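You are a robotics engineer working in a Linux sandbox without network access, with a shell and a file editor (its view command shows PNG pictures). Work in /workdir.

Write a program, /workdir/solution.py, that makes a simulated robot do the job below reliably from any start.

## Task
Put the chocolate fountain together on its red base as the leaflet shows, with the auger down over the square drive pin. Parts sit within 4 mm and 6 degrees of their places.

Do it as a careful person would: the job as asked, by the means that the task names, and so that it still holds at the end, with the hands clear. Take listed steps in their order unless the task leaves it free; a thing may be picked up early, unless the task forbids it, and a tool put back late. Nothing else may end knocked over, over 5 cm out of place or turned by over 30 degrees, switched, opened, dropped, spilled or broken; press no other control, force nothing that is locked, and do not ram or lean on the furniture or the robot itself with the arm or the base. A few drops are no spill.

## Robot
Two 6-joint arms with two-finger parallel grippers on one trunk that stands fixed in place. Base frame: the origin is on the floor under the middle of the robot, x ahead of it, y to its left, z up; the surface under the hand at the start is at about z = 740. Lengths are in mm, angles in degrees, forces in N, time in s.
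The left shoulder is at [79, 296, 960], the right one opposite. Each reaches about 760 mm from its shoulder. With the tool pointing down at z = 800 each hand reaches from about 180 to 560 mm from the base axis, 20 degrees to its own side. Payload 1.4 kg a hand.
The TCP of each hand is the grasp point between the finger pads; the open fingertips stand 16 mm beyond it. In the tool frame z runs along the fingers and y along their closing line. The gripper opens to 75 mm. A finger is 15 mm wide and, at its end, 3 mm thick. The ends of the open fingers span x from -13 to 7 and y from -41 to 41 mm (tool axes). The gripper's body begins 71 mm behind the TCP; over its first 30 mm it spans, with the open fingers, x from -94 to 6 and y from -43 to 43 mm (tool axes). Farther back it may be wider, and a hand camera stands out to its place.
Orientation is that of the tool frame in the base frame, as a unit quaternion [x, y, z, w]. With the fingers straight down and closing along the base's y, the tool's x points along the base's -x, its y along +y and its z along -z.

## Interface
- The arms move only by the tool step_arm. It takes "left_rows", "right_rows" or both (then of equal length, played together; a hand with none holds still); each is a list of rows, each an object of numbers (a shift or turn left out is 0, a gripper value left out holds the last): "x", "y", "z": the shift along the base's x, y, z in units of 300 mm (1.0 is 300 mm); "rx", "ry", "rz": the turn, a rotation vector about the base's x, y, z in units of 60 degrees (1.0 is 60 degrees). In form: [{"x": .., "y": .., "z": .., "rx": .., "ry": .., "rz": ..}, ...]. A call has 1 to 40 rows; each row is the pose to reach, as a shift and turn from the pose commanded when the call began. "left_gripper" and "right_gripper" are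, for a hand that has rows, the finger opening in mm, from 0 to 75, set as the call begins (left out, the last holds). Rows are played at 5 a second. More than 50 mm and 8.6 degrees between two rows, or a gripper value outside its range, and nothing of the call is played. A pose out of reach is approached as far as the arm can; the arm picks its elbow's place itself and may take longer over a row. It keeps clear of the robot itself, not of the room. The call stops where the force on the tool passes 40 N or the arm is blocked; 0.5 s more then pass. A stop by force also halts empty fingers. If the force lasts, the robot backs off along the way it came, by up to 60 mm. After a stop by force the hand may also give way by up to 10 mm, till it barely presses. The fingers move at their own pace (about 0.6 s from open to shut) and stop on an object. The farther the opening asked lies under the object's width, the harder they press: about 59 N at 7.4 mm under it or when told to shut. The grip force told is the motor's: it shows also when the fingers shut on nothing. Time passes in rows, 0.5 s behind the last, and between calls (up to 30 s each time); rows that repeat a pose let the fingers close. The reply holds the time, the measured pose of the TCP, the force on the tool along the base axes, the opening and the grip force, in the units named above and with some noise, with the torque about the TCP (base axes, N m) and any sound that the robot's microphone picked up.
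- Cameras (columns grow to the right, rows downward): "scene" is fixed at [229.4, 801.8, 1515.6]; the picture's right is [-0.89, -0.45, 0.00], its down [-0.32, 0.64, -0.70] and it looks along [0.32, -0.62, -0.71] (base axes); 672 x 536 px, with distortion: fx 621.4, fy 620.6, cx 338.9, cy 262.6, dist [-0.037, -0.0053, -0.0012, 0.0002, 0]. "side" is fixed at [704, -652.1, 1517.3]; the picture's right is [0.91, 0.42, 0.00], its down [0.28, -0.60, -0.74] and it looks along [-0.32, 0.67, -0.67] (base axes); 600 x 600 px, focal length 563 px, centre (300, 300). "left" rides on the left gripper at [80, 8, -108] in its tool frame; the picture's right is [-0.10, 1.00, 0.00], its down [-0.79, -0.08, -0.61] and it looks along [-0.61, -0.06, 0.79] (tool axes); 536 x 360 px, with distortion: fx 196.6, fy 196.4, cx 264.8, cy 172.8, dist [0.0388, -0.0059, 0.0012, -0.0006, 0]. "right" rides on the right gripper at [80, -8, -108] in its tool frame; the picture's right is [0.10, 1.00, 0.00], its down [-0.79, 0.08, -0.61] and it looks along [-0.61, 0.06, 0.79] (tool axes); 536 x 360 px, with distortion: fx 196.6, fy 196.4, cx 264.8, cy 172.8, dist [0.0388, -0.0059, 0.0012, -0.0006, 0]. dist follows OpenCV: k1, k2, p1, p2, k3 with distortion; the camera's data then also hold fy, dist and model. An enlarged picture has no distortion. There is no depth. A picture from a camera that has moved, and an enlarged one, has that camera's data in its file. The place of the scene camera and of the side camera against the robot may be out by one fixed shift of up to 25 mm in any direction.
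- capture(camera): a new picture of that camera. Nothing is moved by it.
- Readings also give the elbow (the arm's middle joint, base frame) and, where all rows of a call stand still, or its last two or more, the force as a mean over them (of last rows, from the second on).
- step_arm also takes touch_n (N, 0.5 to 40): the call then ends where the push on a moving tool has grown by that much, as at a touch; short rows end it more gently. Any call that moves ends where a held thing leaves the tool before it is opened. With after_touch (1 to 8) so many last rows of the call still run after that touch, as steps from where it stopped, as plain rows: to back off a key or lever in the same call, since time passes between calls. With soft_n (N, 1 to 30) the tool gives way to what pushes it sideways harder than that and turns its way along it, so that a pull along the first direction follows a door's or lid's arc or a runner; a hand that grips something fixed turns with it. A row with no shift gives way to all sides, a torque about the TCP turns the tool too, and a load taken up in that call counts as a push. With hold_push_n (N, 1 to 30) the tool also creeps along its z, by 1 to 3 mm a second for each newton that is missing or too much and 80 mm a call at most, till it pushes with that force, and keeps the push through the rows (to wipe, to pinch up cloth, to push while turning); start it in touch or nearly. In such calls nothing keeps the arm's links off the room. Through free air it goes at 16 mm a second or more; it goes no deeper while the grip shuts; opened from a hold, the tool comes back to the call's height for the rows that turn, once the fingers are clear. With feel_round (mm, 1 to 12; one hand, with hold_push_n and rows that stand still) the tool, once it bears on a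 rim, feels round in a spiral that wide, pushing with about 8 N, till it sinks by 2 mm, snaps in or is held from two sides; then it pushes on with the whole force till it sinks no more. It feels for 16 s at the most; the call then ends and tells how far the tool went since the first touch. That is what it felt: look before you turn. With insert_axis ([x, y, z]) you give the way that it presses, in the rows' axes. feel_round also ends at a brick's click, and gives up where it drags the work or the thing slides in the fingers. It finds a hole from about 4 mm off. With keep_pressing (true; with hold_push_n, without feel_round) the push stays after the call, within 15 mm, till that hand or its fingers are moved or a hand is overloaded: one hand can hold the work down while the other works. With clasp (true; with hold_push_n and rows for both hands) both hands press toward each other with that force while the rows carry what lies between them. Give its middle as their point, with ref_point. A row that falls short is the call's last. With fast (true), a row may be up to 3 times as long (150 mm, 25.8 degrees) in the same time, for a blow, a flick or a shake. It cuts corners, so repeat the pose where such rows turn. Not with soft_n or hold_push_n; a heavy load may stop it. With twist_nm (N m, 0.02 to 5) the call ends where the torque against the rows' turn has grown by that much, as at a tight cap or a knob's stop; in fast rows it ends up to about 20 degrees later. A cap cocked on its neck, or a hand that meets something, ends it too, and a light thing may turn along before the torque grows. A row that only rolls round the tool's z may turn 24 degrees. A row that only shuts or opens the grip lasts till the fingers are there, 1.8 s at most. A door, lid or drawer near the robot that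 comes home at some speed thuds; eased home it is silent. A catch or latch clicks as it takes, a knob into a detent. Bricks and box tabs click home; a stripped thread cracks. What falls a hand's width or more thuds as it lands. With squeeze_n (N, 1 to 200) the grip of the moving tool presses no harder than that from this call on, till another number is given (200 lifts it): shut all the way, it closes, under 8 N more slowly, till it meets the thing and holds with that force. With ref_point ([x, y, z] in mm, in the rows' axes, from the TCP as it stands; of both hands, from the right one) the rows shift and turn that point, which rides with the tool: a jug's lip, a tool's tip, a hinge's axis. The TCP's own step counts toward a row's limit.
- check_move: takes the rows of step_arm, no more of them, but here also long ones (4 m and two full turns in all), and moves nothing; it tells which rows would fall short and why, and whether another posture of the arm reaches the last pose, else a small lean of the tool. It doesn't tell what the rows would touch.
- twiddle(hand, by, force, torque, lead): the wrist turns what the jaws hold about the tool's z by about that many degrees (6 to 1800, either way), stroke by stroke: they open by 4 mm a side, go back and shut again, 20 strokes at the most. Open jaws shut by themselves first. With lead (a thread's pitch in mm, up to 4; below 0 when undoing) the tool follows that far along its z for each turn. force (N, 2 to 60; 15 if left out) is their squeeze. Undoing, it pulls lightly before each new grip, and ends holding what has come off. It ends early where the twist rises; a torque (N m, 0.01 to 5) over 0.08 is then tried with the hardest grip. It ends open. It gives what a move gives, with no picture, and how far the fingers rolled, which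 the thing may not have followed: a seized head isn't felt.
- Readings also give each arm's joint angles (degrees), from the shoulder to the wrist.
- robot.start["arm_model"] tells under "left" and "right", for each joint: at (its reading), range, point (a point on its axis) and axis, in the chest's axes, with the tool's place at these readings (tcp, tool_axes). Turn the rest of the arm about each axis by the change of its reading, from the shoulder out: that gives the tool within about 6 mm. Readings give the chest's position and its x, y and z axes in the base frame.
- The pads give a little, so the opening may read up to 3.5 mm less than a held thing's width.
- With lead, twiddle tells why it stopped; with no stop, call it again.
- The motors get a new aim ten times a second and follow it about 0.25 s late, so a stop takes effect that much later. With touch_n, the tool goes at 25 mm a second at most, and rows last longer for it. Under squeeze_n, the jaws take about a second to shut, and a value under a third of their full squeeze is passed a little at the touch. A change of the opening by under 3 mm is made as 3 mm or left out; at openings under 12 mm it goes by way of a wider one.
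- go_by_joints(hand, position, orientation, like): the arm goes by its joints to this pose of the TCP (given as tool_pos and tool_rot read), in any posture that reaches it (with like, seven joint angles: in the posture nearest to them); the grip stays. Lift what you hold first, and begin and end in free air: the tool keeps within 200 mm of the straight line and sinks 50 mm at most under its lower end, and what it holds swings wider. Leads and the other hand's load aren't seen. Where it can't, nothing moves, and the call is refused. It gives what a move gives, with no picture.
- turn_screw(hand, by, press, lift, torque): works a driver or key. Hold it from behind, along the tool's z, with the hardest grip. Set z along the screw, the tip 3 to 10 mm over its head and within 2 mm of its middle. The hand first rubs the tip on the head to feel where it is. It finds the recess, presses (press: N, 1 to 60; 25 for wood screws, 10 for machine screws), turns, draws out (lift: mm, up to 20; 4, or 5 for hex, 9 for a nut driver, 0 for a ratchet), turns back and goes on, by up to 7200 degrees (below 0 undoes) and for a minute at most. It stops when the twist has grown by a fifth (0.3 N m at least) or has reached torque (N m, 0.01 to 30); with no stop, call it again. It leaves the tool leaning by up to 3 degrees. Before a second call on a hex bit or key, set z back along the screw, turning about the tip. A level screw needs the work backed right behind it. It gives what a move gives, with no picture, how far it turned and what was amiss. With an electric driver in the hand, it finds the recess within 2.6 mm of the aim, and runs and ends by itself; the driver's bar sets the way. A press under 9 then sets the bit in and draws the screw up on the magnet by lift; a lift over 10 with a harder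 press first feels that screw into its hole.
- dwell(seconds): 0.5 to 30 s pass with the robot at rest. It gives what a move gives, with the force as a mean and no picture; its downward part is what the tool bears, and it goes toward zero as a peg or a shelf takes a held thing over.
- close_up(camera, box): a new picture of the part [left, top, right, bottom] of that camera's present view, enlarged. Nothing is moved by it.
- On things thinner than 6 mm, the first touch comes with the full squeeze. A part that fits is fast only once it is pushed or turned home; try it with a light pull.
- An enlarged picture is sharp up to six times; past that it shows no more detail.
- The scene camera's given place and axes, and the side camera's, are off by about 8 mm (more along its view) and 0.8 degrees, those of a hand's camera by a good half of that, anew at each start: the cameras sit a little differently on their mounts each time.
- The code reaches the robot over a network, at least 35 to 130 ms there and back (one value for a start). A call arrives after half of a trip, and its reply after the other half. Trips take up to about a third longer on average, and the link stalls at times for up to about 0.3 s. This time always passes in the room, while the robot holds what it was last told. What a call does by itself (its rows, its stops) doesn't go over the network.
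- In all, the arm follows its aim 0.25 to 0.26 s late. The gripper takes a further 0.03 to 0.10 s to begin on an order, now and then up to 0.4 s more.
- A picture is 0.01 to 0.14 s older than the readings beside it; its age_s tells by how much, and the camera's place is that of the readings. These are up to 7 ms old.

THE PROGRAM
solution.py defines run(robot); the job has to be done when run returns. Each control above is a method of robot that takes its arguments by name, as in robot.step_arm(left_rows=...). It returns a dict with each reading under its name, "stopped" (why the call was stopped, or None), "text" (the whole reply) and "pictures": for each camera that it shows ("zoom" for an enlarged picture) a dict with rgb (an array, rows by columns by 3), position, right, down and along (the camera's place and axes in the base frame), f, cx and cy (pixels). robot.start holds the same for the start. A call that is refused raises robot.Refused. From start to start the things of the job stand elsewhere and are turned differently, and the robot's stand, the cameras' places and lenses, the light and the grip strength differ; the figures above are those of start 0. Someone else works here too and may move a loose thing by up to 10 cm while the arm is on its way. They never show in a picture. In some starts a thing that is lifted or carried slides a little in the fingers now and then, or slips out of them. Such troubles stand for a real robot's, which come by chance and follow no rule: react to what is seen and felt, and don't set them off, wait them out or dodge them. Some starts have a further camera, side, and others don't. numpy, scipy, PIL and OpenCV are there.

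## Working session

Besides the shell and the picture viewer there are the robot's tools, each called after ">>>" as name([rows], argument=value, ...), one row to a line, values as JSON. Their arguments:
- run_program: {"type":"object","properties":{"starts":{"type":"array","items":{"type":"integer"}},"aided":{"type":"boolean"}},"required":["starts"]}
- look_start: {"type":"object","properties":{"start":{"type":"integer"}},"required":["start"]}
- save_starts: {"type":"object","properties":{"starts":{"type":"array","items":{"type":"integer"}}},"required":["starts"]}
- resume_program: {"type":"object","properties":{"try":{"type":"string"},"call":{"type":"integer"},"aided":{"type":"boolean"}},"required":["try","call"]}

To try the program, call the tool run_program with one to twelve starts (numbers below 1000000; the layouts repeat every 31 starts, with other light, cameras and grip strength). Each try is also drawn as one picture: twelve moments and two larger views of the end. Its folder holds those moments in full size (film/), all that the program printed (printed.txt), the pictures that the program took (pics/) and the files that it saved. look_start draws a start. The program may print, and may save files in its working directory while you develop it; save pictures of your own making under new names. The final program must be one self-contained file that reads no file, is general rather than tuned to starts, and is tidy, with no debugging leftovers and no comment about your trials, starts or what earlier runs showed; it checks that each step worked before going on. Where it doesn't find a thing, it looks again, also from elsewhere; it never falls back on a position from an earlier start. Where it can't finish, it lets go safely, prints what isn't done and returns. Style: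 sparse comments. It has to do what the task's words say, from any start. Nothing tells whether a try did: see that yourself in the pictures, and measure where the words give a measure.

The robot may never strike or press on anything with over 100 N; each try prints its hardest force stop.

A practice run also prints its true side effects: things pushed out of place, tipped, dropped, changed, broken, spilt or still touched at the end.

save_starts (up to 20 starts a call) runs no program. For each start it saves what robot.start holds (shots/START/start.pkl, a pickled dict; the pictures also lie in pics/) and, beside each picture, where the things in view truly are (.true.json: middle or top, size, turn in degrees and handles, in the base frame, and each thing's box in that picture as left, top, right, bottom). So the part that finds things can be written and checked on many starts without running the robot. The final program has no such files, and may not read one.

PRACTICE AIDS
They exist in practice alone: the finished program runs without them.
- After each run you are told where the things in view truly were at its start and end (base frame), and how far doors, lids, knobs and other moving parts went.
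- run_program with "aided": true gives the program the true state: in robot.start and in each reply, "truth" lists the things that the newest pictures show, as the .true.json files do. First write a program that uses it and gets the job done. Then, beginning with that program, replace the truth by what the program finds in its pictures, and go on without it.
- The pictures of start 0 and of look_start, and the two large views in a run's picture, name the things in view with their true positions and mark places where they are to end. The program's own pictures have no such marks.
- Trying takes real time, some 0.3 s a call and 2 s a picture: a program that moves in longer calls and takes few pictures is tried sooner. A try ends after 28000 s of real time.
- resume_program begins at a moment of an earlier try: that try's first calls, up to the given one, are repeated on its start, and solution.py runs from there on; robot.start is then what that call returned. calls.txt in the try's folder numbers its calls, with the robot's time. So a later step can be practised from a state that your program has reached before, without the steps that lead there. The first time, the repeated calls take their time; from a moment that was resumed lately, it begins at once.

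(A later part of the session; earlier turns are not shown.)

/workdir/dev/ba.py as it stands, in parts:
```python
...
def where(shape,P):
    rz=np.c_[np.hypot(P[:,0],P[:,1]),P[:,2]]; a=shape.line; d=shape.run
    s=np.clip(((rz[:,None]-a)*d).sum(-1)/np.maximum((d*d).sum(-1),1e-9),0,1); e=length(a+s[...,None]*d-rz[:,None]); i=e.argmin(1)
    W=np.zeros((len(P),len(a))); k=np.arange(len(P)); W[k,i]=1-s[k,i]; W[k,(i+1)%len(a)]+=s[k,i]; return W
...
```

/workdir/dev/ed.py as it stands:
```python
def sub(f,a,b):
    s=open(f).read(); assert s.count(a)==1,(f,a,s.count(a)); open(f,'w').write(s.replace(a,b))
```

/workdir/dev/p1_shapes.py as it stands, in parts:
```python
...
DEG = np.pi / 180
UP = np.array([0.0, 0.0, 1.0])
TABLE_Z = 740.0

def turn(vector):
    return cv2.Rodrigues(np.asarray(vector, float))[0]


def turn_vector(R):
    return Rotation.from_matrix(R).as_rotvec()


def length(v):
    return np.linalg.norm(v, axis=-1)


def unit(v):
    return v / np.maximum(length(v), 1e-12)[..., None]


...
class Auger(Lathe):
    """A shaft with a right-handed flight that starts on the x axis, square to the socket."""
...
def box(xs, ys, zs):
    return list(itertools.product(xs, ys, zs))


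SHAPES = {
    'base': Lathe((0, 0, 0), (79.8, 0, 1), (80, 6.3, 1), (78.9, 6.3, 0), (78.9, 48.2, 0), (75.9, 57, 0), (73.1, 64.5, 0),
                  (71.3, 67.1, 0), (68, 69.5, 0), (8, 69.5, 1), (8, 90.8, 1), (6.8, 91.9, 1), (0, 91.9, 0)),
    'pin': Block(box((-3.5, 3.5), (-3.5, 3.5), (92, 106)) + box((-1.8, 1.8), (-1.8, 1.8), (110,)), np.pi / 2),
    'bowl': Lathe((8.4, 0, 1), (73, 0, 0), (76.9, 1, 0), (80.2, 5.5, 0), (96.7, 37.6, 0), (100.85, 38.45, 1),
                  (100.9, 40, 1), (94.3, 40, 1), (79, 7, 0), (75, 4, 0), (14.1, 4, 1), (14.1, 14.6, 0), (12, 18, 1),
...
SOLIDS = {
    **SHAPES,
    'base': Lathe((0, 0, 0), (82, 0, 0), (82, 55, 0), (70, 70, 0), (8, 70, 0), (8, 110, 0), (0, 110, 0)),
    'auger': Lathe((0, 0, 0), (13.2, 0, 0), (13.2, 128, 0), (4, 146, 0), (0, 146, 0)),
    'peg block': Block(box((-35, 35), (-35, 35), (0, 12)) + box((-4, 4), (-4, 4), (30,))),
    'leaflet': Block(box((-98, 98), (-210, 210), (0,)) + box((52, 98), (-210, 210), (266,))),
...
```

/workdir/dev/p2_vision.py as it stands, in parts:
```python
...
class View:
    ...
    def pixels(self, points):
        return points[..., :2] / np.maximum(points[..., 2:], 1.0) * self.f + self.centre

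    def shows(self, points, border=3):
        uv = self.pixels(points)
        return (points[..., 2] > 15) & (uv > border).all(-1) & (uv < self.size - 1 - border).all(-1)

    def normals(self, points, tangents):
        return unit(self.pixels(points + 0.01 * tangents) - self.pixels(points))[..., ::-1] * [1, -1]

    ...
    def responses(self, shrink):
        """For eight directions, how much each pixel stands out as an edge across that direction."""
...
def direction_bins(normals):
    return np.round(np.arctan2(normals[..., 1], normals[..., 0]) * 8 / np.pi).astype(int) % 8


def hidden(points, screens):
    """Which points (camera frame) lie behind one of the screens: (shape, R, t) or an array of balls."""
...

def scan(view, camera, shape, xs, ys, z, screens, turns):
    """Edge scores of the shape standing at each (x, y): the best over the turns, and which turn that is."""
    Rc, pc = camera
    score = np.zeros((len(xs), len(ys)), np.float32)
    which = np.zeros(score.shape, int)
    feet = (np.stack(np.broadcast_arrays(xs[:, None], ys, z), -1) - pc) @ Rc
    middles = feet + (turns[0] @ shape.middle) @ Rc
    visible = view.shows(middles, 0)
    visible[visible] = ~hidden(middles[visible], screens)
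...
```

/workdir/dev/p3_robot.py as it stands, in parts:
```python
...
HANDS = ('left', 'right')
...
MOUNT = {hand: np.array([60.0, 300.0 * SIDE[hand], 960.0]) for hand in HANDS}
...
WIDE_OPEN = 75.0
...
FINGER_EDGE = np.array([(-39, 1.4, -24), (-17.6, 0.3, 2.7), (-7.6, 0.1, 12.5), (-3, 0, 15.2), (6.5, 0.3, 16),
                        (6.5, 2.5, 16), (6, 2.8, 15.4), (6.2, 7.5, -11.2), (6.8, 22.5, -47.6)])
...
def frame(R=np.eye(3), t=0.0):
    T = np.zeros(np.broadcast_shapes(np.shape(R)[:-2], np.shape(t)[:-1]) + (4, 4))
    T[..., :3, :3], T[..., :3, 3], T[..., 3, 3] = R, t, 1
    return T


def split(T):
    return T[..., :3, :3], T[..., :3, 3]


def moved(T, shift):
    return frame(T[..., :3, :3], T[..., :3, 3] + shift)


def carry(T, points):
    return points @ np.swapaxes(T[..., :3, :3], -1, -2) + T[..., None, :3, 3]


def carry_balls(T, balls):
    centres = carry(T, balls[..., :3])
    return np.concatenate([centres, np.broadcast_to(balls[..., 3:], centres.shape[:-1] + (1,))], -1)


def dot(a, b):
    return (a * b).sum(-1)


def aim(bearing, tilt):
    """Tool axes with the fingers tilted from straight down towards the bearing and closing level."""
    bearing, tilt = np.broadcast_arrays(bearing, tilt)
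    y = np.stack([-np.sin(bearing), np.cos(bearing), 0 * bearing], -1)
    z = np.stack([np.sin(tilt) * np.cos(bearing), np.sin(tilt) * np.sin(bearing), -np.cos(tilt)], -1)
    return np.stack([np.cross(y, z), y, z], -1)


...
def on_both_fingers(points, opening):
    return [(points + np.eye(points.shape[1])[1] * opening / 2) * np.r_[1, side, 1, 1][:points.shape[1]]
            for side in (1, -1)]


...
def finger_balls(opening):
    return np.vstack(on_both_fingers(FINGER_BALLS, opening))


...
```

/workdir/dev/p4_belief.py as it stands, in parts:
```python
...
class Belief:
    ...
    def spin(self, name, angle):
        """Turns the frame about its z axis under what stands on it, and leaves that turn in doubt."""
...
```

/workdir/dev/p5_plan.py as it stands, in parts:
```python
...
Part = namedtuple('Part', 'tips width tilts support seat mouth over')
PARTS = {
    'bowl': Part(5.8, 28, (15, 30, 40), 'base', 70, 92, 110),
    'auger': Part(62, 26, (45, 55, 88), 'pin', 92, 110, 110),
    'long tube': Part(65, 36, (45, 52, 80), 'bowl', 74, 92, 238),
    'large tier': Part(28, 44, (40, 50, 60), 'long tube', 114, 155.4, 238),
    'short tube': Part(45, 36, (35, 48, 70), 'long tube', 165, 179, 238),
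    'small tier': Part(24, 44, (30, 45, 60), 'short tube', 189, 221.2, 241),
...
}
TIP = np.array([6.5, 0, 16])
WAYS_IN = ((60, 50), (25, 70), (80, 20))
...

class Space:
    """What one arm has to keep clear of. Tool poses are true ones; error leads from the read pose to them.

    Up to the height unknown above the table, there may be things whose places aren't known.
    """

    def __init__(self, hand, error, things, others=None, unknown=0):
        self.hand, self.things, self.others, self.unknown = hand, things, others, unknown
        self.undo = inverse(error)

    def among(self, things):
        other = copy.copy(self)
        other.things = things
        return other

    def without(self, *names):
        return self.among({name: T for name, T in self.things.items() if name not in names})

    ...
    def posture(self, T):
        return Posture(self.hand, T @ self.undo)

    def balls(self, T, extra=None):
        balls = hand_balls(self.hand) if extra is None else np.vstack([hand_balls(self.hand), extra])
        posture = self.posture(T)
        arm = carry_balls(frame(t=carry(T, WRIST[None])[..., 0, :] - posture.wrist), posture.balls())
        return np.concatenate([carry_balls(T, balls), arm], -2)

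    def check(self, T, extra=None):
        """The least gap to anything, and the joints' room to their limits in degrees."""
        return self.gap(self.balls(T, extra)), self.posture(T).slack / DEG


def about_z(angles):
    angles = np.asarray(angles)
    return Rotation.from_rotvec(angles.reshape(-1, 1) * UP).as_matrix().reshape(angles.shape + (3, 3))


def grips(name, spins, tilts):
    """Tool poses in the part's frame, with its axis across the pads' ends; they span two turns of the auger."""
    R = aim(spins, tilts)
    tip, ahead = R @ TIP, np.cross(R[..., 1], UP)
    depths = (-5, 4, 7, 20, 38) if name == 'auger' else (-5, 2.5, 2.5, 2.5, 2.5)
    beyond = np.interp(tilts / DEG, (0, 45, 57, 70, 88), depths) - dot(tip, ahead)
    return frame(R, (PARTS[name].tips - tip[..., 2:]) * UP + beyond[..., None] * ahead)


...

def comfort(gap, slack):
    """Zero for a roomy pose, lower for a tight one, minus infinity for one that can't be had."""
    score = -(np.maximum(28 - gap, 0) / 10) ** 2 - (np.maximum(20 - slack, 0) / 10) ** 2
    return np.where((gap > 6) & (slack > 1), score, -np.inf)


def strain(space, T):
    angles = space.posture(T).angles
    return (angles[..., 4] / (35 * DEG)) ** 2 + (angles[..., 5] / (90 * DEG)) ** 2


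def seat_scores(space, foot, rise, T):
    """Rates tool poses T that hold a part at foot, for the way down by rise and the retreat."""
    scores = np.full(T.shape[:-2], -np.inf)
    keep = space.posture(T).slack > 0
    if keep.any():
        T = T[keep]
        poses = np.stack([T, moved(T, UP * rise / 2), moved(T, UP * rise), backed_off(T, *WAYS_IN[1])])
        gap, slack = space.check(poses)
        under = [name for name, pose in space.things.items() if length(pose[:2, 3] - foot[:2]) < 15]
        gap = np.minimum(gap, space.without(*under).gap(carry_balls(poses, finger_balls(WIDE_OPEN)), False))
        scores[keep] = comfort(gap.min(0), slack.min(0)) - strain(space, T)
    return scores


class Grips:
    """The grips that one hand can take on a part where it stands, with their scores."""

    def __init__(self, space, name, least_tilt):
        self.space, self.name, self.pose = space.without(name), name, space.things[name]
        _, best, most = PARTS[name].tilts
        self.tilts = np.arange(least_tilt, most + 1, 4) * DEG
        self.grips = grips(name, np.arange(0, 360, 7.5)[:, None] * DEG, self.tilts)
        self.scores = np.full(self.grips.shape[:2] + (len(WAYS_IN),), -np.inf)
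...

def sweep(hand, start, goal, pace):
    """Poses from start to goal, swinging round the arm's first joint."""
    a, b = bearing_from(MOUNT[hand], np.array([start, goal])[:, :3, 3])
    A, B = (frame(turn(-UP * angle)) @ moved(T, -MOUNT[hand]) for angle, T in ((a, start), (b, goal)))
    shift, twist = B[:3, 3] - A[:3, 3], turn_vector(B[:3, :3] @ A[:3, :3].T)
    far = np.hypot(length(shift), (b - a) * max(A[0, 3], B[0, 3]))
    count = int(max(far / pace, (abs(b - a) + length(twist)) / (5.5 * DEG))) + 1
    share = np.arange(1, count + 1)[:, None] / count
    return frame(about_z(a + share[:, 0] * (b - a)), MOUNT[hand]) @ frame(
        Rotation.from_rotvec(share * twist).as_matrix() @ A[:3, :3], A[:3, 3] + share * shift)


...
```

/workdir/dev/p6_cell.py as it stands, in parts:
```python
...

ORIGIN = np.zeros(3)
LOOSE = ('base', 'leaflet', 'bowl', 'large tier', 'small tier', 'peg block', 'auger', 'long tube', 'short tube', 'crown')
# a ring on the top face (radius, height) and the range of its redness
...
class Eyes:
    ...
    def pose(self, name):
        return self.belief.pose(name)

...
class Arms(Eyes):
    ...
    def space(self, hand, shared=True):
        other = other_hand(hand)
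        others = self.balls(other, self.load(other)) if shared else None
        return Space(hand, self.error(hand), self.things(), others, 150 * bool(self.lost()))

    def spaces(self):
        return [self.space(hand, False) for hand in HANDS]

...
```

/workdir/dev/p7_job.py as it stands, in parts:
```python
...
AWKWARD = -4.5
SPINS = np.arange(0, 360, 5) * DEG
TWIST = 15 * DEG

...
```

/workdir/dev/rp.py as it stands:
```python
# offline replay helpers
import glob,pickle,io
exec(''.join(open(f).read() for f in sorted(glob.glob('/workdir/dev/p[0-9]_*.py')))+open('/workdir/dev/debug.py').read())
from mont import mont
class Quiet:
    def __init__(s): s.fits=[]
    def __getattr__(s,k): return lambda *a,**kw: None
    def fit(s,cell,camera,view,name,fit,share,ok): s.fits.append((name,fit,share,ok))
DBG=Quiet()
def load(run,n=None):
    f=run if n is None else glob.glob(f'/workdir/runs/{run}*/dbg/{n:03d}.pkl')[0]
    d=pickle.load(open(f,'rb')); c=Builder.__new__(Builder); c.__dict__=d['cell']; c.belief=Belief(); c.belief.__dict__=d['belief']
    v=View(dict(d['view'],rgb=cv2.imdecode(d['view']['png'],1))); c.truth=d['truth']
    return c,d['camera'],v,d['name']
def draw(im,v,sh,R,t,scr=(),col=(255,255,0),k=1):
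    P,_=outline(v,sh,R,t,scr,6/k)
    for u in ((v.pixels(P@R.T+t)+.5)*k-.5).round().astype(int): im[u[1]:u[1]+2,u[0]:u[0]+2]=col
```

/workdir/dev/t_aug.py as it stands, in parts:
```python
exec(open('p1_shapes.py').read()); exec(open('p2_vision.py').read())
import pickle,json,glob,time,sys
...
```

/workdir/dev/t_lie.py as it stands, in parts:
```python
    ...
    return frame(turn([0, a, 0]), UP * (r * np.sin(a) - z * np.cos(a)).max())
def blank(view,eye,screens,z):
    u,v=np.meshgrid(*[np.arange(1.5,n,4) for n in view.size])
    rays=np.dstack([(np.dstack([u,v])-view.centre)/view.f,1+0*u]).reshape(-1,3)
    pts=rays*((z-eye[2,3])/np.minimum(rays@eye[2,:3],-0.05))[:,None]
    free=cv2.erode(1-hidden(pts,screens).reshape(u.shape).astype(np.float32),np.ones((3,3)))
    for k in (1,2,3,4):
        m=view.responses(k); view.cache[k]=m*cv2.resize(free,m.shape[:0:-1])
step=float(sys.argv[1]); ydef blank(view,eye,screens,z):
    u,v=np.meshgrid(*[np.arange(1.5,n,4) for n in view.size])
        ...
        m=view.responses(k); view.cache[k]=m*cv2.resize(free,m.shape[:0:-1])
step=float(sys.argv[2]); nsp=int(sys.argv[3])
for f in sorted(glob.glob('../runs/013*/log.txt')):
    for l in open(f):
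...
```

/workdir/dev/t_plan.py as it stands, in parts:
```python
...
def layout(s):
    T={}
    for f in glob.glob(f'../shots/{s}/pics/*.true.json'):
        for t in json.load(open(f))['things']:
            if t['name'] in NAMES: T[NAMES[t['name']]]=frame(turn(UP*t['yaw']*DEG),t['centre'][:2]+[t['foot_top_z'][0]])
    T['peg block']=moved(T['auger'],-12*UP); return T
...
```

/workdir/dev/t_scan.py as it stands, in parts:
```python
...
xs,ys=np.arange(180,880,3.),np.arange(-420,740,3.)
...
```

```bash
cd /workdir/dev; python3 - <<'E'
s=open('t_lie.py').read()
i=s.index("step=float(sys.argv[1]); y"); j=s.index("for f in sorted(glob")
body=s[i:j]; d=body[body.index('def blank'):body.index('step=float(sys.argv[2])')]
k=s.index('def blank')
s=s[:k]+d+"step=float(sys.argv[1]); ystep=float(sys.argv[2]); nsp=int(sys.argv[3])\n"+s[j:]
open('t_lie.py','w').write(s)
E
python3 t_lie.py 5 10 2
```

```text
11 auger scene 3s yaw 154.0 0.10 d3 y-110 | 0.09 d6 y60 | 0.08 d34 y60 | 0.06 d410 y100
11 auger side 3s yaw 154.0 0.12 d8 y60 | 0.11 d37 y-120 | 0.07 d296 y150 | 0.06 d346 y150
11 short tube scene 1s yaw 64.0 0.08 d7 y-10 | 0.08 d40 y-100 | 0.08 d24 y60 | 0.06 d35 y-150
11 short tube side 1s yaw 64.0 0.11 d29 y-120 | 0.10 d2 y-30 | 0.09 d39 y160 | 0.09 d31 y50
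11 long tube scene 1s yaw 43.0 0.14 d347 y90 | 0.13 d54 y-90 | 0.13 d2 y140 | 0.13 d381 y90
11 long tube side 1s yaw 43.0 0.16 d13 y140 | 0.13 d60 y-40 | 0.10 d344 y180 | 0.10 d262 y160
2 short tube scene 1s yaw 32.0 0.11 d3 y120 | 0.10 d26 y30 | 0.09 d13 y-150 | 0.09 d140 y-90
2 short tube side 1s yaw 32.0 0.15 d43 y120 | 0.14 d12 y-50 | 0.14 d9 y120 | 0.12 d44 y90
2 long tube scene 1s yaw -158.0 0.15 d5 y110 | 0.12 d19 y-80 | 0.11 d60 y-50 | 0.11 d76 y40
2 long tube side 1s yaw -158.0 0.19 d1 y120 | 0.13 d314 y60 | 0.12 d44 y110 | 0.11 d341 y60
20 short tube scene 2s yaw 65.0 0.09 d8 y160 | 0.09 d35 y-30 | 0.07 d13 y90 | 0.07 d25 y-70
20 short tube side 1s yaw 65.0 0.05 d42 y160 | 0.05 d60 y-40
20 long tube scene 1s yaw 100.0 0.15 d7 y20 | 0.11 d60 y-170 | 0.11 d21 y-130 | 0.10 d55 y-150
20 long tube side 1s yaw 100.0 0.15 d59 y180 | 0.14 d47 y-110 | 0.12 d85 y-110 | 0.11 d41 y60
22 short tube scene 2s yaw -79.0 0.15 d2 y10 | 0.12 d22 y-80 | 0.10 d8 y-160 | 0.10 d39 y-170
22 short tube side 2s yaw -79.0 0.10 d4 y10 | 0.07 d42 y10 | 0.07 d289 y-20 | 0.07 d38 y-170
22 long tube scene 1s yaw 8.0 0.15 d5 y-80 | 0.13 d51 y180 | 0.11 d3 y100 | 0.11 d102 y-90
22 long tube side 1s yaw 8.0 0.12 d286 y0 | 0.10 d247 y0 | 0.08 d245 y0 | 0.06 d225 y170
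23 auger scene 3s yaw 113.0 0.17 d3 y-160 | 0.14 d10 y20 | 0.06 d171 y-80 | 0.06 d193 y90
23 auger side 3s yaw 113.0 0.18 d5 y-160 | 0.17 d7 y20 | 0.06 d35 y-20 | 0.06 d241 y80
23 short tube scene 1s yaw -173.0 0.09 d7 y80 | 0.09 d3 y-80 | 0.08 d35 y90 | 0.07 d55 y170
23 short tube side 1s yaw -173.0 0.14 d2 y-90 | 0.14 d216 y80 | 0.12 d138 y70 | 0.11 d22 y0
24 auger scene 3s yaw 152.0 0.19 d12 y60 | 0.19 d16 y-120 | 0.06 d381 y-10 | 0.06 d47 y20
24 auger side 3s yaw 152.0 0.14 d27 y-120 | 0.13 d12 y60 | 0.10 d15 y70 | 0.08 d81 y-140
24 short tube scene 1s yaw -148.0 0.12 d79 y130 | 0.10 d35 y-150 | 0.10 d43 y130 | 0.10 d80 y-50
24 short tube side 1s yaw -148.0 0.07 d36 y-60 | 0.06 d1 y130 | 0.05 d333 y180 | 0.05 d326 y180
24 long tube scene 1s yaw -105.0 0.12 d47 y100 | 0.11 d88 y130 | 0.11 d60 y160 | 0.10 d203 y180
24 long tube side 1s yaw -105.0 0.13 d269 y-140 | 0.13 d14 y180 | 0.12 d255 y-140 | 0.12 d3 y-10
26 crown scene 1s yaw -178.0 0.25 d5 y-100 | 0.18 d254 y180 | 0.17 d292 y180 | 0.17 d273 y180
26 crown side 1s yaw -178.0 0.28 d294 y180 | 0.27 d262 y180 | 0.26 d330 y180 | 0.25 d237 y180
26 long tube scene 1s yaw -53.0 0.15 d350 y180 | 0.14 d267 y180 | 0.14 d284 y180 | 0.13 d336 y180
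26 long tube side 1s yaw -53.0 0.15 d5 y-140 | 0.12 d2 y30 | 0.10 d61 y-150 | 0.09 d308 y170
29 short tube scene 1s yaw 18.0 0.16 d2 y-70 | 0.13 d6 y100 | 0.12 d36 y110 | 0.12 d5 y30
29 short tube side 1s yaw 18.0 0.14 d358 y-60 | 0.11 d262 y0 | 0.10 d76 y-100 | 0.09 d11 y-30
30 short tube scene 1s yaw 176.0 0.15 d4 y90 | 0.10 d32 y-40 | 0.09 d36 y-100 | 0.09 d17 y-20
30 short tube side 1s yaw 176.0 0.07 d204 y170 | 0.07 d210 y0 | 0.07 d190 y180 | 0.07 d191 y-10
30 long tube scene 1s yaw -32.0 0.18 d7 y50 | 0.16 d50 y-70 | 0.16 d9 y-120 | 0.12 d62 y-120
30 long tube side 1s yaw -32.0 0.18 d10 y50 | 0.14 d40 y150 | 0.13 d4 y-140 | 0.11 d50 y150
9 long tube scene 1s yaw 95.0 0.12 d260 y160 | 0.10 d68 y-40 | 0.10 d33 y-120 | 0.10 d1 y180
9 long tube side 1s yaw 95.0 0.12 d312 y90 | 0.12 d293 y-90 | 0.12 d38 y-90 | 0.11 d283 y90
```

```bash
cd /workdir/dev; python3 - <<'E'
from ed import sub
import re
def cut(f,a,b,new):
    s=open(f).read(); assert s.count(a)==1,(f,a); i=s.index(a); j=s.index(b,i) if b else len(s); open(f,'w').write(s[:i]+new+s[j:])
# ---- vision
cut('p2_vision.py','def scan(',None,'''def scan(view, camera, shape, xs, ys, screens, poses):
    """Edge scores of the shape in each of the poses, shifted by each x and y. camera: its own pose."""
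    Rc, pc = split(camera)
    scores = np.zeros((len(poses), len(xs), len(ys)), np.float32)
    middles = carry(poses, shape.middle[None])[:, 0]
    grid = (np.stack(np.broadcast_arrays(xs[:, None], ys, 0), -1) + middles[0] - pc) @ Rc
    visible = view.shows(grid, 0)
    visible[visible] = ~hidden(grid[visible], screens)
    cell = max(8, int(0.13 * np.median(length(grid)) / (xs[1] - xs[0])))
    for i, j in itertools.product(range(0, len(xs), cell), range(0, len(ys), cell)):
        part = np.s_[i:i + cell, j:j + cell]
        if not visible[part].any():
            continue
        places = grid[part][visible[part]]
        scale = view.f / length(places.mean(0))
        shrink = int(np.clip(scale * (xs[1] - xs[0]) / 2 + 0.5, 1, 4))
        maps = view.responses(shrink)
        for score, T in zip(scores, poses):
            R, feet = Rc.T @ T[:3, :3], places + (T[:3, 3] - middles[0]) @ Rc
            points, tangents = shape.edges(-feet.mean(0) @ R, 2.5 * shrink / scale)
            pick = np.unique(np.linspace(0, len(points) - 1, 110).astype(int))
            points, tangents = points[pick] @ R.T, tangents[pick] @ R.T
            seen = (feet[:, None] + points).astype(np.float32)
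            x, y = (((seen[..., k] / np.maximum(seen[..., 2], 1) * view.f + float(view.centre[k]) + 0.5)
                     / shrink).astype(int) for k in range(2))
            inside = (x >= 1) & (x < maps.shape[2] - 1) & (y >= 1) & (y < maps.shape[1] - 1)
            at = (direction_bins(view.normals(points + feet.mean(0), tangents)) * maps.shape[1] + y) * maps.shape[2] + x
            score[part][visible[part]] = (maps.ravel()[at * inside] * inside).sum(1) / (len(points) + 10)
    return scores


def peaks(score, size, least):
    """Indices of the local maxima, the highest first."""
    found = np.argwhere((score == cv2.dilate(score, np.ones((size, size)))) & (score > least))
    return found[np.argsort(-score[tuple(found.T)])]


def clutter(view, grid, screens):
    """How much each place of the grid (camera frame) is ringed by edges that none of the screens accounts for."""
    free = view.shows(grid)
    free[free] = ~hidden(grid[free], screens)
    free, uv = cv2.erode(np.float32(free), np.ones((5, 5))), np.float32(view.pixels(grid))
    edges = [cv2.remap(cv2.dilate(edges, np.ones((3, 3))), uv, None, cv2.INTER_LINEAR) for edges in view.responses(1)]
    return np.sort([cv2.GaussianBlur(np.maximum(e - 0.1, 0) * free, (0, 0), 7) for e in edges], 0)[:5].mean(0)
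''')
# ---- planning
cut('p5_plan.py',"TIP = np.array([6.5, 0, 16])","class Space:",'''# for a part that can topple: the tilt at which it lies, and two holds on it (height on its axis, width there), with
# the hand's camera towards its foot and towards its top
TOPPLED = {
    'auger': (90, (4, 17), (10, 17)),
    'long tube': (86.2, (80, 36), (38, 36)),
    'short tube': (90, (60, 36), (8, 44)),
    'crown': (74.7, (26, 56), (4, 44)),
}
TIP, PAD = np.array([6.5, 0, 16]), np.array([0, 0, 10])
# where the hand starts from: so far back, up, and back along its fingers
WAYS_IN = np.array([(60, 50, 0), (25, 70, 0), (80, 20, 0)])
WAYS_DOWN = np.array([(0, 0, 75)])
HOVER = 35
SPINS = np.arange(0, 360, 5) * DEG
Plan = namedtuple('Plan', 'score hand grip way opening width rescue', defaults=(None,) * 6)


''')
sub('p5_plan.py',"'long tube': Part(65,","'long tube': Part(67,")
sub('p5_plan.py',"'short tube': Part(45,","'short tube': Part(46,")
sub('p5_plan.py','''    Up to the height unknown above the table, there may be things whose places aren't known.
    """

    def __init__(self, hand, error, things, others=None, unknown=0):
        self.hand, self.things, self.others, self.unknown = hand, things, others, unknown
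''','''    Up to the height unknown above the table, there may be things whose places aren't known.
    tried: the tool poses of the grips so far.
    """

    def __init__(self, hand, error, things, others=None, unknown=0, tried=()):
        self.hand, self.things, self.others, self.unknown, self.tried = hand, things, others, unknown, tried
''')
cut('p5_plan.py','def grips(name','def comfort(','''def toppled(T):
    return T[2, 2] < 0.7


def resting(name, degrees):
    """The part on the table with its top tilted that far towards x, and its middle over the origin."""
    (r, z), tilt = SOLIDS[name].line.T, degrees * DEG
    return frame(turn([0, tilt, 0]), [-SHAPES[name].middle[2] * np.sin(tilt), 0, max(r * np.sin(tilt) - z * np.cos(tilt))])


def grips(name, spins, tilts, span=38):
    """Tool poses in the part's frame, with its axis across the ends of the finger pads.

    On the auger the pads cover that span, with a turn of the flight in its middle, so that three turns bear.
    """
    R = aim(spins, tilts)
    tip, ahead = R @ TIP, np.cross(R[..., 1], UP)
    beyond, height = np.interp(tilts, [0, 45 * DEG], [-5, 2.5]), PARTS[name].tips
    if name == 'auger':
        sunk = np.maximum(span * (1.25 * np.sin(tilts) - np.cos(tilts)) - 17, 4)
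        beyond, flight = sunk * np.sin(tilts), Auger.FIRST + Auger.PITCH * (spins / (2 * np.pi) + 0.25)
        height = height + (flight - height - sunk * np.cos(tilts) - span / 2) % (Auger.PITCH / 2)
    return frame(R, (height - tip[..., 2])[..., None] * UP + (beyond - dot(tip, ahead))[..., None] * ahead)


def backed_off(T, way):
    back, up, along = way
    return moved(T, up * UP - back * unit(np.cross(T[..., :3, 1], UP)) - along * T[..., :3, 2])


''')
sub('p5_plan.py',"backed_off(T, *WAYS_IN[1])])","backed_off(T, WAYS_IN[1])])")
cut('p5_plan.py','class Grips:','def sweep(','''def grip_scores(space, name, T, ways, opening):
    """Rates tool poses T that grip the part, for each of the ways there."""
    scores, fingers = np.full(T.shape[:-2] + (len(ways),), -np.inf), finger_balls(opening)
    lowest = carry(T, np.vstack(on_both_fingers(FINGER_EDGE, opening)))[..., 2].min(-1)
    keep = (space.posture(T).slack > 0) & (lowest > TABLE_Z + 0.5)
    T = T[keep]
    stale = sum(2 * np.exp(-(length(turn_vector(T[:, :3, :3] @ old[:3, :3].T)) / (12 * DEG)) ** 2
                           - (length(T[:, :3, 3] - old[:3, 3]) / 30) ** 2) for old in space.tried if keep.any())
    for k, way in enumerate(ways if keep.any() else ()):
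        poses = np.stack([T, moved(T, HOVER * UP), backed_off(T, way / 2), backed_off(T, way)])
        gap, slack = space.check(poses)
        gap = np.minimum(gap, space.without(name).gap(carry_balls(poses, fingers), False) + 3)
        gap[-1] = np.minimum(gap[-1], space.gap(carry_balls(poses[-1], fingers)) + 5)
        scores[keep, k] = comfort(gap.min(0), slack.min(0)) - strain(space, T) - stale - 0.2 * k
    return scores


class Grips:
    """Grips that one hand might take on a part where it is, with their scores. The rows differ in spin."""
    SPINS = np.arange(0, 360, 7.5)[:, None] * DEG

    def __init__(self, space, name, options, costs, width, rescue=False):
        self.space, self.options, pose = space.without(name), options, space.things[name]
        self.ways, opening = (WAYS_DOWN, min(width + 16, WIDE_OPEN)) if toppled(pose) else (WAYS_IN, WIDE_OPEN)
        self.plan = Plan(-np.inf, space.hand, None, None, opening, width, rescue)
        self.scores = grip_scores(space, name, pose @ options, self.ways, opening) - costs[:, None]

    @classmethod
    def usual(cls, space, name, least_tilt):
        _, best, most = PARTS[name].tilts
        tilts, spans = np.array(list(itertools.product(range(least_tilt, most + 1, 4),
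                                                       (38, 31, 25) if name == 'auger' else (38,)))).T
        costs = ((tilts - best) / 25) ** 2 + ((38 - spans) / 5) ** 2
        return cls(space, name, grips(name, cls.SPINS, tilts * DEG, spans), costs, PARTS[name].width)

    @classmethod
    def makeshift(cls, space, name, reverse):
        """Grips that are only good for laying a toppled part down elsewhere."""
        (height, width), tilts = TOPPLED[name][1 + reverse], np.arange(50, 123, 6)
        R = turn([np.pi * reverse, 0, 0]) @ aim(cls.SPINS, tilts * DEG)
        return cls(space, name, frame(R, height * UP - R @ PAD), ((tilts - 90) / 40) ** 2, width, True)

    def best(self, rate):
        """The best of them, with the scores that rate gives for the other end of the carry."""
        if not np.isfinite(self.scores).any():
            return self.plan
        scores = self.scores + rate()[..., None]
        i, j, k = np.unravel_index(scores.argmax(), scores.shape)
        return self.plan._replace(score=scores.max(), grip=self.options[i, j], way=self.ways[k])

    def to_stand(self, foot, rise):
        return self.best(lambda: seat_scores(self.space, foot, rise, moved(self.options[::2], foot)).max(0))

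    def to_pin(self, foot, rise):
        quarters = self.space.things.get('pin', np.eye(4))[:3, :3] @ about_z(np.arange(4) * np.pi / 2)
        return self.best(lambda: np.max([seat_scores(self.space, foot, rise, frame(R, foot) @ self.options)
                                         for R in quarters], 0))

    def to_lay(self, beds, onward):
        return self.best(lambda: np.minimum(seat_scores(self.space, ORIGIN, HOVER, beds[:, None] @ self.options[0]),
                                            onward[:, None]).max(0))


def best_plan(plans):
    return max(plans, key=lambda plan: plan.score, default=Plan(-np.inf))


def plan_fitting(spaces, things, name):
    """The best hand and grip to take the part to the fountain, once those before it are there."""
    part, base = PARTS[name], things['base'][:3, 3]
    earlier = itertools.takewhile(lambda other: other != name, PARTS)
    things = {**things, **{other: frame(t=base + UP * PARTS[other].seat) for other in earlier}}
    carry_to = Grips.to_pin if name == 'auger' else Grips.to_stand
    return best_plan(carry_to(Grips.usual(space.among(things), name, part.tilts[0]), base + UP * part.seat,
                              part.over - part.seat + HOVER) for space in spaces)


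def table_grid(corners):
    grid = np.array(box(np.arange(200, 800, 40), np.arange(-350, 650, 40), [TABLE_Z]))
    sides = ConvexHull(corners).equations
    grid = grid[(grid[:, :2] @ sides[:, :2].T + sides[:, 2]).max(1) < 0]
    return np.vstack([grid, np.c_[corners, np.full(len(corners), TABLE_Z)]])


def room_scores(space, name, poses):
    gaps = space.without(name).gap(carry_balls(poses, SOLIDS[name].balls()), False)
    return np.where(gaps > 18, -(np.maximum(45 - gaps, 0) / 15) ** 2, -np.inf)


def free_spots(spaces, things, name, corners):
    """Free places on the table between the corners, with scores for their room and for fitting the part from there."""
    grid, spots = table_grid(corners), []
    for spot, room in zip(grid, room_scores(spaces[0].among(things), name, frame(t=grid))):
        if np.isfinite(room):
            onward = plan_fitting(spaces, {**things, name: frame(t=spot)}, name).score if 'base' in things else 0
            spots.append((spot, max(onward, -30) + room))
    return spots


def free_beds(spaces, name, corners):
    """The best poses to lay the part in, and their scores for room and for taking the usual grip there."""
    beds = (frame(about_z(SPINS[::3]), table_grid(corners)[:, None]) @ resting(name, TOPPLED[name][0])).reshape(-1, 4, 4)
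    tools = beds @ grips(name, np.zeros(1), np.full(1, min(57, PARTS[name].tilts[2]) * DEG))
    scores = room_scores(spaces[0], name, beds) + np.max(
        [grip_scores(space.without(name), name, tools, WAYS_DOWN, PARTS[name].width + 16)[:, 0] for space in spaces], 0)
    best = np.argsort(-scores)[:250]
    return beds[best], scores[best]


def plan_relay(spaces, things, name, spots):
    """The best grip to move the part to one of the spots. Its score is that of the harder of the two carries."""
    best = Plan(-np.inf)
    options = [Grips.usual(space.among(things), name, 45 if name == 'auger' else 14) for space in spaces]
    for spot, onward in sorted(spots, key=lambda s: -s[1]):
        for option in options if onward > best.score else ():
            plan = option.to_stand(spot, HOVER)
            best = best_plan([best, plan._replace(score=min(plan.score, onward))])
    return best


def plan_rescue(spaces, name, corners):
    """The best grip to lay a toppled part down where it can be gripped as usual."""
    beds = free_beds(spaces, name, corners)
    return best_plan(Grips.makeshift(space, name, reverse).to_lay(*beds) for space in spaces for reverse in (0, 1))


''')
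sub('p6_cell.py',"ORIGIN = np.zeros(3)\n","")
sub('p1_shapes.py',"UP = np.array([0.0, 0.0, 1.0])\n","ORIGIN, UP = np.zeros(3), np.array([0.0, 0.0, 1.0])\n")
sub('p7_job.py',"SPINS = np.arange(0, 360, 5) * DEG\n","")
E
python3 t_plan.py 0 3 7 26 28 2>&1 | cut -c1-150
cat > z3.py <<'E'
from t_plan import *
rng=np.random.default_rng(1); res={}
for it in range(120):
    s=rng.integers(31); T=layout(s); name=list(TOPPLED)[it%4]; corners=np.array([p[:2,3] for n,p in T.items() if n in PARTS])
    for m in PARTS:
        if m==name: break
        T[m]=frame(t=T['base'][:3,3]+UP*PARTS[m].seat)
    home=T[name][:3,3]; sp0=Space('left',np.eye(4),T).without(name); up=it%5==4 and name!='auger'
    while True:
        p=home+rng.random()*.5*(T['base'][:3,3]-home)+rng.normal(size=3)*50; p[2]=740; yaw=rng.random()*360
        P=frame(turn(UP*yaw*DEG),p)@resting(name,180 if up else TOPPLED[name][0])
        if sp0.gap(carry_balls(P,SOLIDS[name].balls()),False)>0 and p[0]>220: break
    T[name]=P; sp=[Space(h,np.eye(4),T) for h in HANDS]; t0=time.time()
    d=plan_fitting(sp,T,name); r=plan_rescue(sp,name,corners) if d.score<-4.5 else Plan(0)
    best=max(d.score,r.score if r.hand else -np.inf); res.setdefault(name,[]).append(best)
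    if best<-12: print(s,name,'UP'*up,p[:2].round(),round(yaw),'dist',round(min(length((p-MOUNT[h])[:2]) for h in HANDS)),'gap',round(float(sp0.gap(carry_balls(P,SOLIDS[name].balls()),False))),round(d.score,1),round(r.score,1),f'{time.time()-t0:.1f}s')
for n,v in res.items(): print(n,np.mean(np.array(v)>-25).round(2),np.percentile(v,[25,50,75]).round(1))
E
python3 z3.py
```

```text
0   -0.0l  -0.1l  -0.3l  -2.3l  -4.1l  -1.3l  -infl 1.0s
      crown bowl: -0.9r (19)|auger: -0.9r (32)|long tube: -0.9r (32)|crown: -0.0r (58) 11s
3   -0.0l  -1.9l  -2.3l  -2.5l  -0.2l  -1.4r  -0.4l 0.9s
7   -0.0l  -0.5l  -2.5l  -5.7l  -0.0l  -0.1l  -0.2l 1.2s
      large tier bowl: -3.2l (7)|auger: -3.0l (10)|long tube: -3.0l (10)|large tier: -3.0l (10) 4s
26  -0.2l  -2.2l  -1.0l  -2.2l  -0.3l  -0.0l  -0.0l 0.9s
28  -0.0l  -5.7l  -2.8l  -2.8r  -1.3l  -0.0l  -0.3l 0.8s
1 short tube  [592. 122.] 195 dist 561 gap 59 -inf -inf 0.1s
24 short tube UP [490. 241.] 290 dist 434 gap 10 -inf -inf 0.1s
14 auger  [599. 233.] 140 dist 543 gap 34 -inf -inf 0.2s
8 crown UP [505. 222.] 67 dist 452 gap 38 -inf -inf 0.5s
20 long tube  [651. 475.] 17 dist 616 gap 17 -inf -inf 0.2s
3 auger  [676. 197.] 95 dist 625 gap 29 -inf -inf 0.1s
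15 auger  [653. 225.] 88 dist 598 gap 7 -inf -inf 0.2s
29 long tube UP [714. 198.] 77 dist 662 gap 76 -inf -12.5 0.3s
24 crown  [631. 135.] 13 dist 594 gap 92 -inf -inf 0.1s
24 short tube UP [509. 249.] 94 dist 452 gap 28 -inf -inf 0.1s
14 long tube  [634. 507.] 207 dist 611 gap 64 -inf -inf 0.2s
4 crown UP [546.  99.] 273 dist 526 gap 95 -inf -inf 0.5s
11 auger  [598. 168.] 164 dist 554 gap 40 -inf -inf 0.2s
22 long tube  [600. 339.] 180 dist 541 gap 13 -inf -inf 0.2s
25 long tube UP [575. 294.] 108 dist 515 gap 1 -inf -inf 0.2s
30 short tube UP [585. 200.] 337 dist 534 gap 29 -inf -inf 0.2s
12 auger  [834. 328.] 285 dist 775 gap 50 -inf -inf 0.2s
11 crown UP [444.  43.] 88 dist 462 gap 49 -inf -inf 0.4s
21 long tube  [694. 129.] 181 dist 657 gap 94 -inf -inf 0.1s
3 long tube UP [532. 197.] 149 dist 483 gap 2 -inf -inf 0.1s
23 short tube UP [495. 202.] 115 dist 446 gap 21 -inf -inf 0.2s
25 auger  [522. 319.] 355 dist 463 gap 11 -inf -inf 0.2s
10 short tube  [478. 108.] 216 dist 460 gap 21 -inf -inf 0.3s
25 crown UP [667. 111.] 131 dist 636 gap 92 -inf -inf 0.3s
16 long tube  [752. 193.] 82 dist 701 gap 79 -inf -inf 0.1s
18 short tube  [547. 112.] 170 dist 522 gap 6 -inf -inf 0.2s
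29 long tube  [723. 242.] 224 dist 666 gap 53 -inf -inf 0.2s
0 short tube  [616. 233.] 298 dist 560 gap 34 -inf -inf 0.1s
6 long tube  [725. 431.] 201 dist 678 gap 95 -inf -inf 0.1s
19 short tube UP [632. 190.] 236 dist 583 gap 36 -inf -inf 0.1s
13 crown  [656. 225.] 204 dist 601 gap 43 -inf -inf 0.1s
16 long tube  [669. 109.] 101 dist 638 gap 58 -inf -inf 0.1s
30 crown UP [ 520. -168.] 159 dist 478 gap 95 -inf -inf 0.5s
13 long tube  [692. 506.] 218 dist 665 gap 93 -inf -inf 0.2s
23 short tube  [387. 168.] 358 dist 353 gap 14 -inf -inf 0.3s
28 auger  [725. 211.] 266 dist 671 gap 11 -inf -inf 0.1s
0 short tube UP [609. 137.] 116 dist 573 gap 35 -inf -inf 0.1s
15 auger  [709. 134.] 42 dist 670 gap 43 -inf -inf 0.3s
3 crown UP [637.  13.] 11 dist 645 gap 95 -inf -inf 0.2s
auger 0.73 [ nan -4.4 -3.1]
long tube 0.63 [ nan -7.2 -2.5]
short tube 0.63 [nan -3. -2.]
crown 0.73 [ nan -1.8 -1. ]
numpy/lib/_function_base_impl.py:4673: RuntimeWarning: invalid value encountered in add
  lerp_interpolation = asanyarray(add(a, diff_b_a * t, out=out))
numpy/lib/_function_base_impl.py:4671: RuntimeWarning: invalid value encountered in subtract
  diff_b_a = subtract(b, a)
```

```bash
cd /workdir/dev; cat > z4.py <<'E'
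from t_plan import *
import t_plan,re,ast,sys,warnings
warnings.simplefilter('ignore')
rng=np.random.default_rng(1); cases=[]
while len(cases)<200:
    it=len(cases); s=rng.integers(31); T=layout(s); name=list(TOPPLED)[[0,1,2,1,2,0,1,2,3][it%9]]; corners=np.array([p[:2,3] for n,p in T.items() if n in PARTS])
    for m in PARTS:
        if m==name: break
        T[m]=frame(t=T['base'][:3,3]+UP*PARTS[m].seat)
    home=T[name][:3,3]; sp0=Space('left',np.eye(4),T).without(name)
    while True:
        p=home+rng.random()*.4*(T['base'][:3,3]-home)+rng.normal(size=3)*55; p[2]=740; yaw=rng.random()*360
        P=frame(turn(UP*yaw*DEG),p)@resting(name,TOPPLED[name][0])
        if sp0.gap(carry_balls(P,SOLIDS[name].balls()),False)>0 and p[0]>220: break
    T[name]=P; cases.append((name,T,corners))
def feas(tilts,holds,extra=16,pad=10):
    ok=[]
    for name,T,c in cases:
        best=-np.inf
        for h in HANDS:
            sp=Space(h,np.eye(4),T)
            for height,width,rev in holds(name):
                R=turn([np.pi*rev,0,0])@aim(Grips.SPINS,tilts*DEG)
                best=max(best,grip_scores(sp,name,T[name]@frame(R,height*UP-R@[0,0,pad]),WAYS_DOWN,min(width+extra,75)).max())
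        ok.append(best>-25)
    return np.mean(ok)
two=lambda n:[(*TOPPLED[n][1],0),(*TOPPLED[n][2],1)]
four=lambda n:[(*TOPPLED[n][k],r) for k in (1,2) for r in (0,1)]
print('now',feas(np.arange(50,123,6),two))
print('to 146',feas(np.arange(50,147,6),two))
print('to 146 four',feas(np.arange(50,147,6),four))
print('to 146 four narrow',feas(np.arange(50,147,6),four,10,12))
E
python3 z4.py
```

```text
now 0.74
to 146 0.775
to 146 four 0.8
to 146 four narrow 0.875
```

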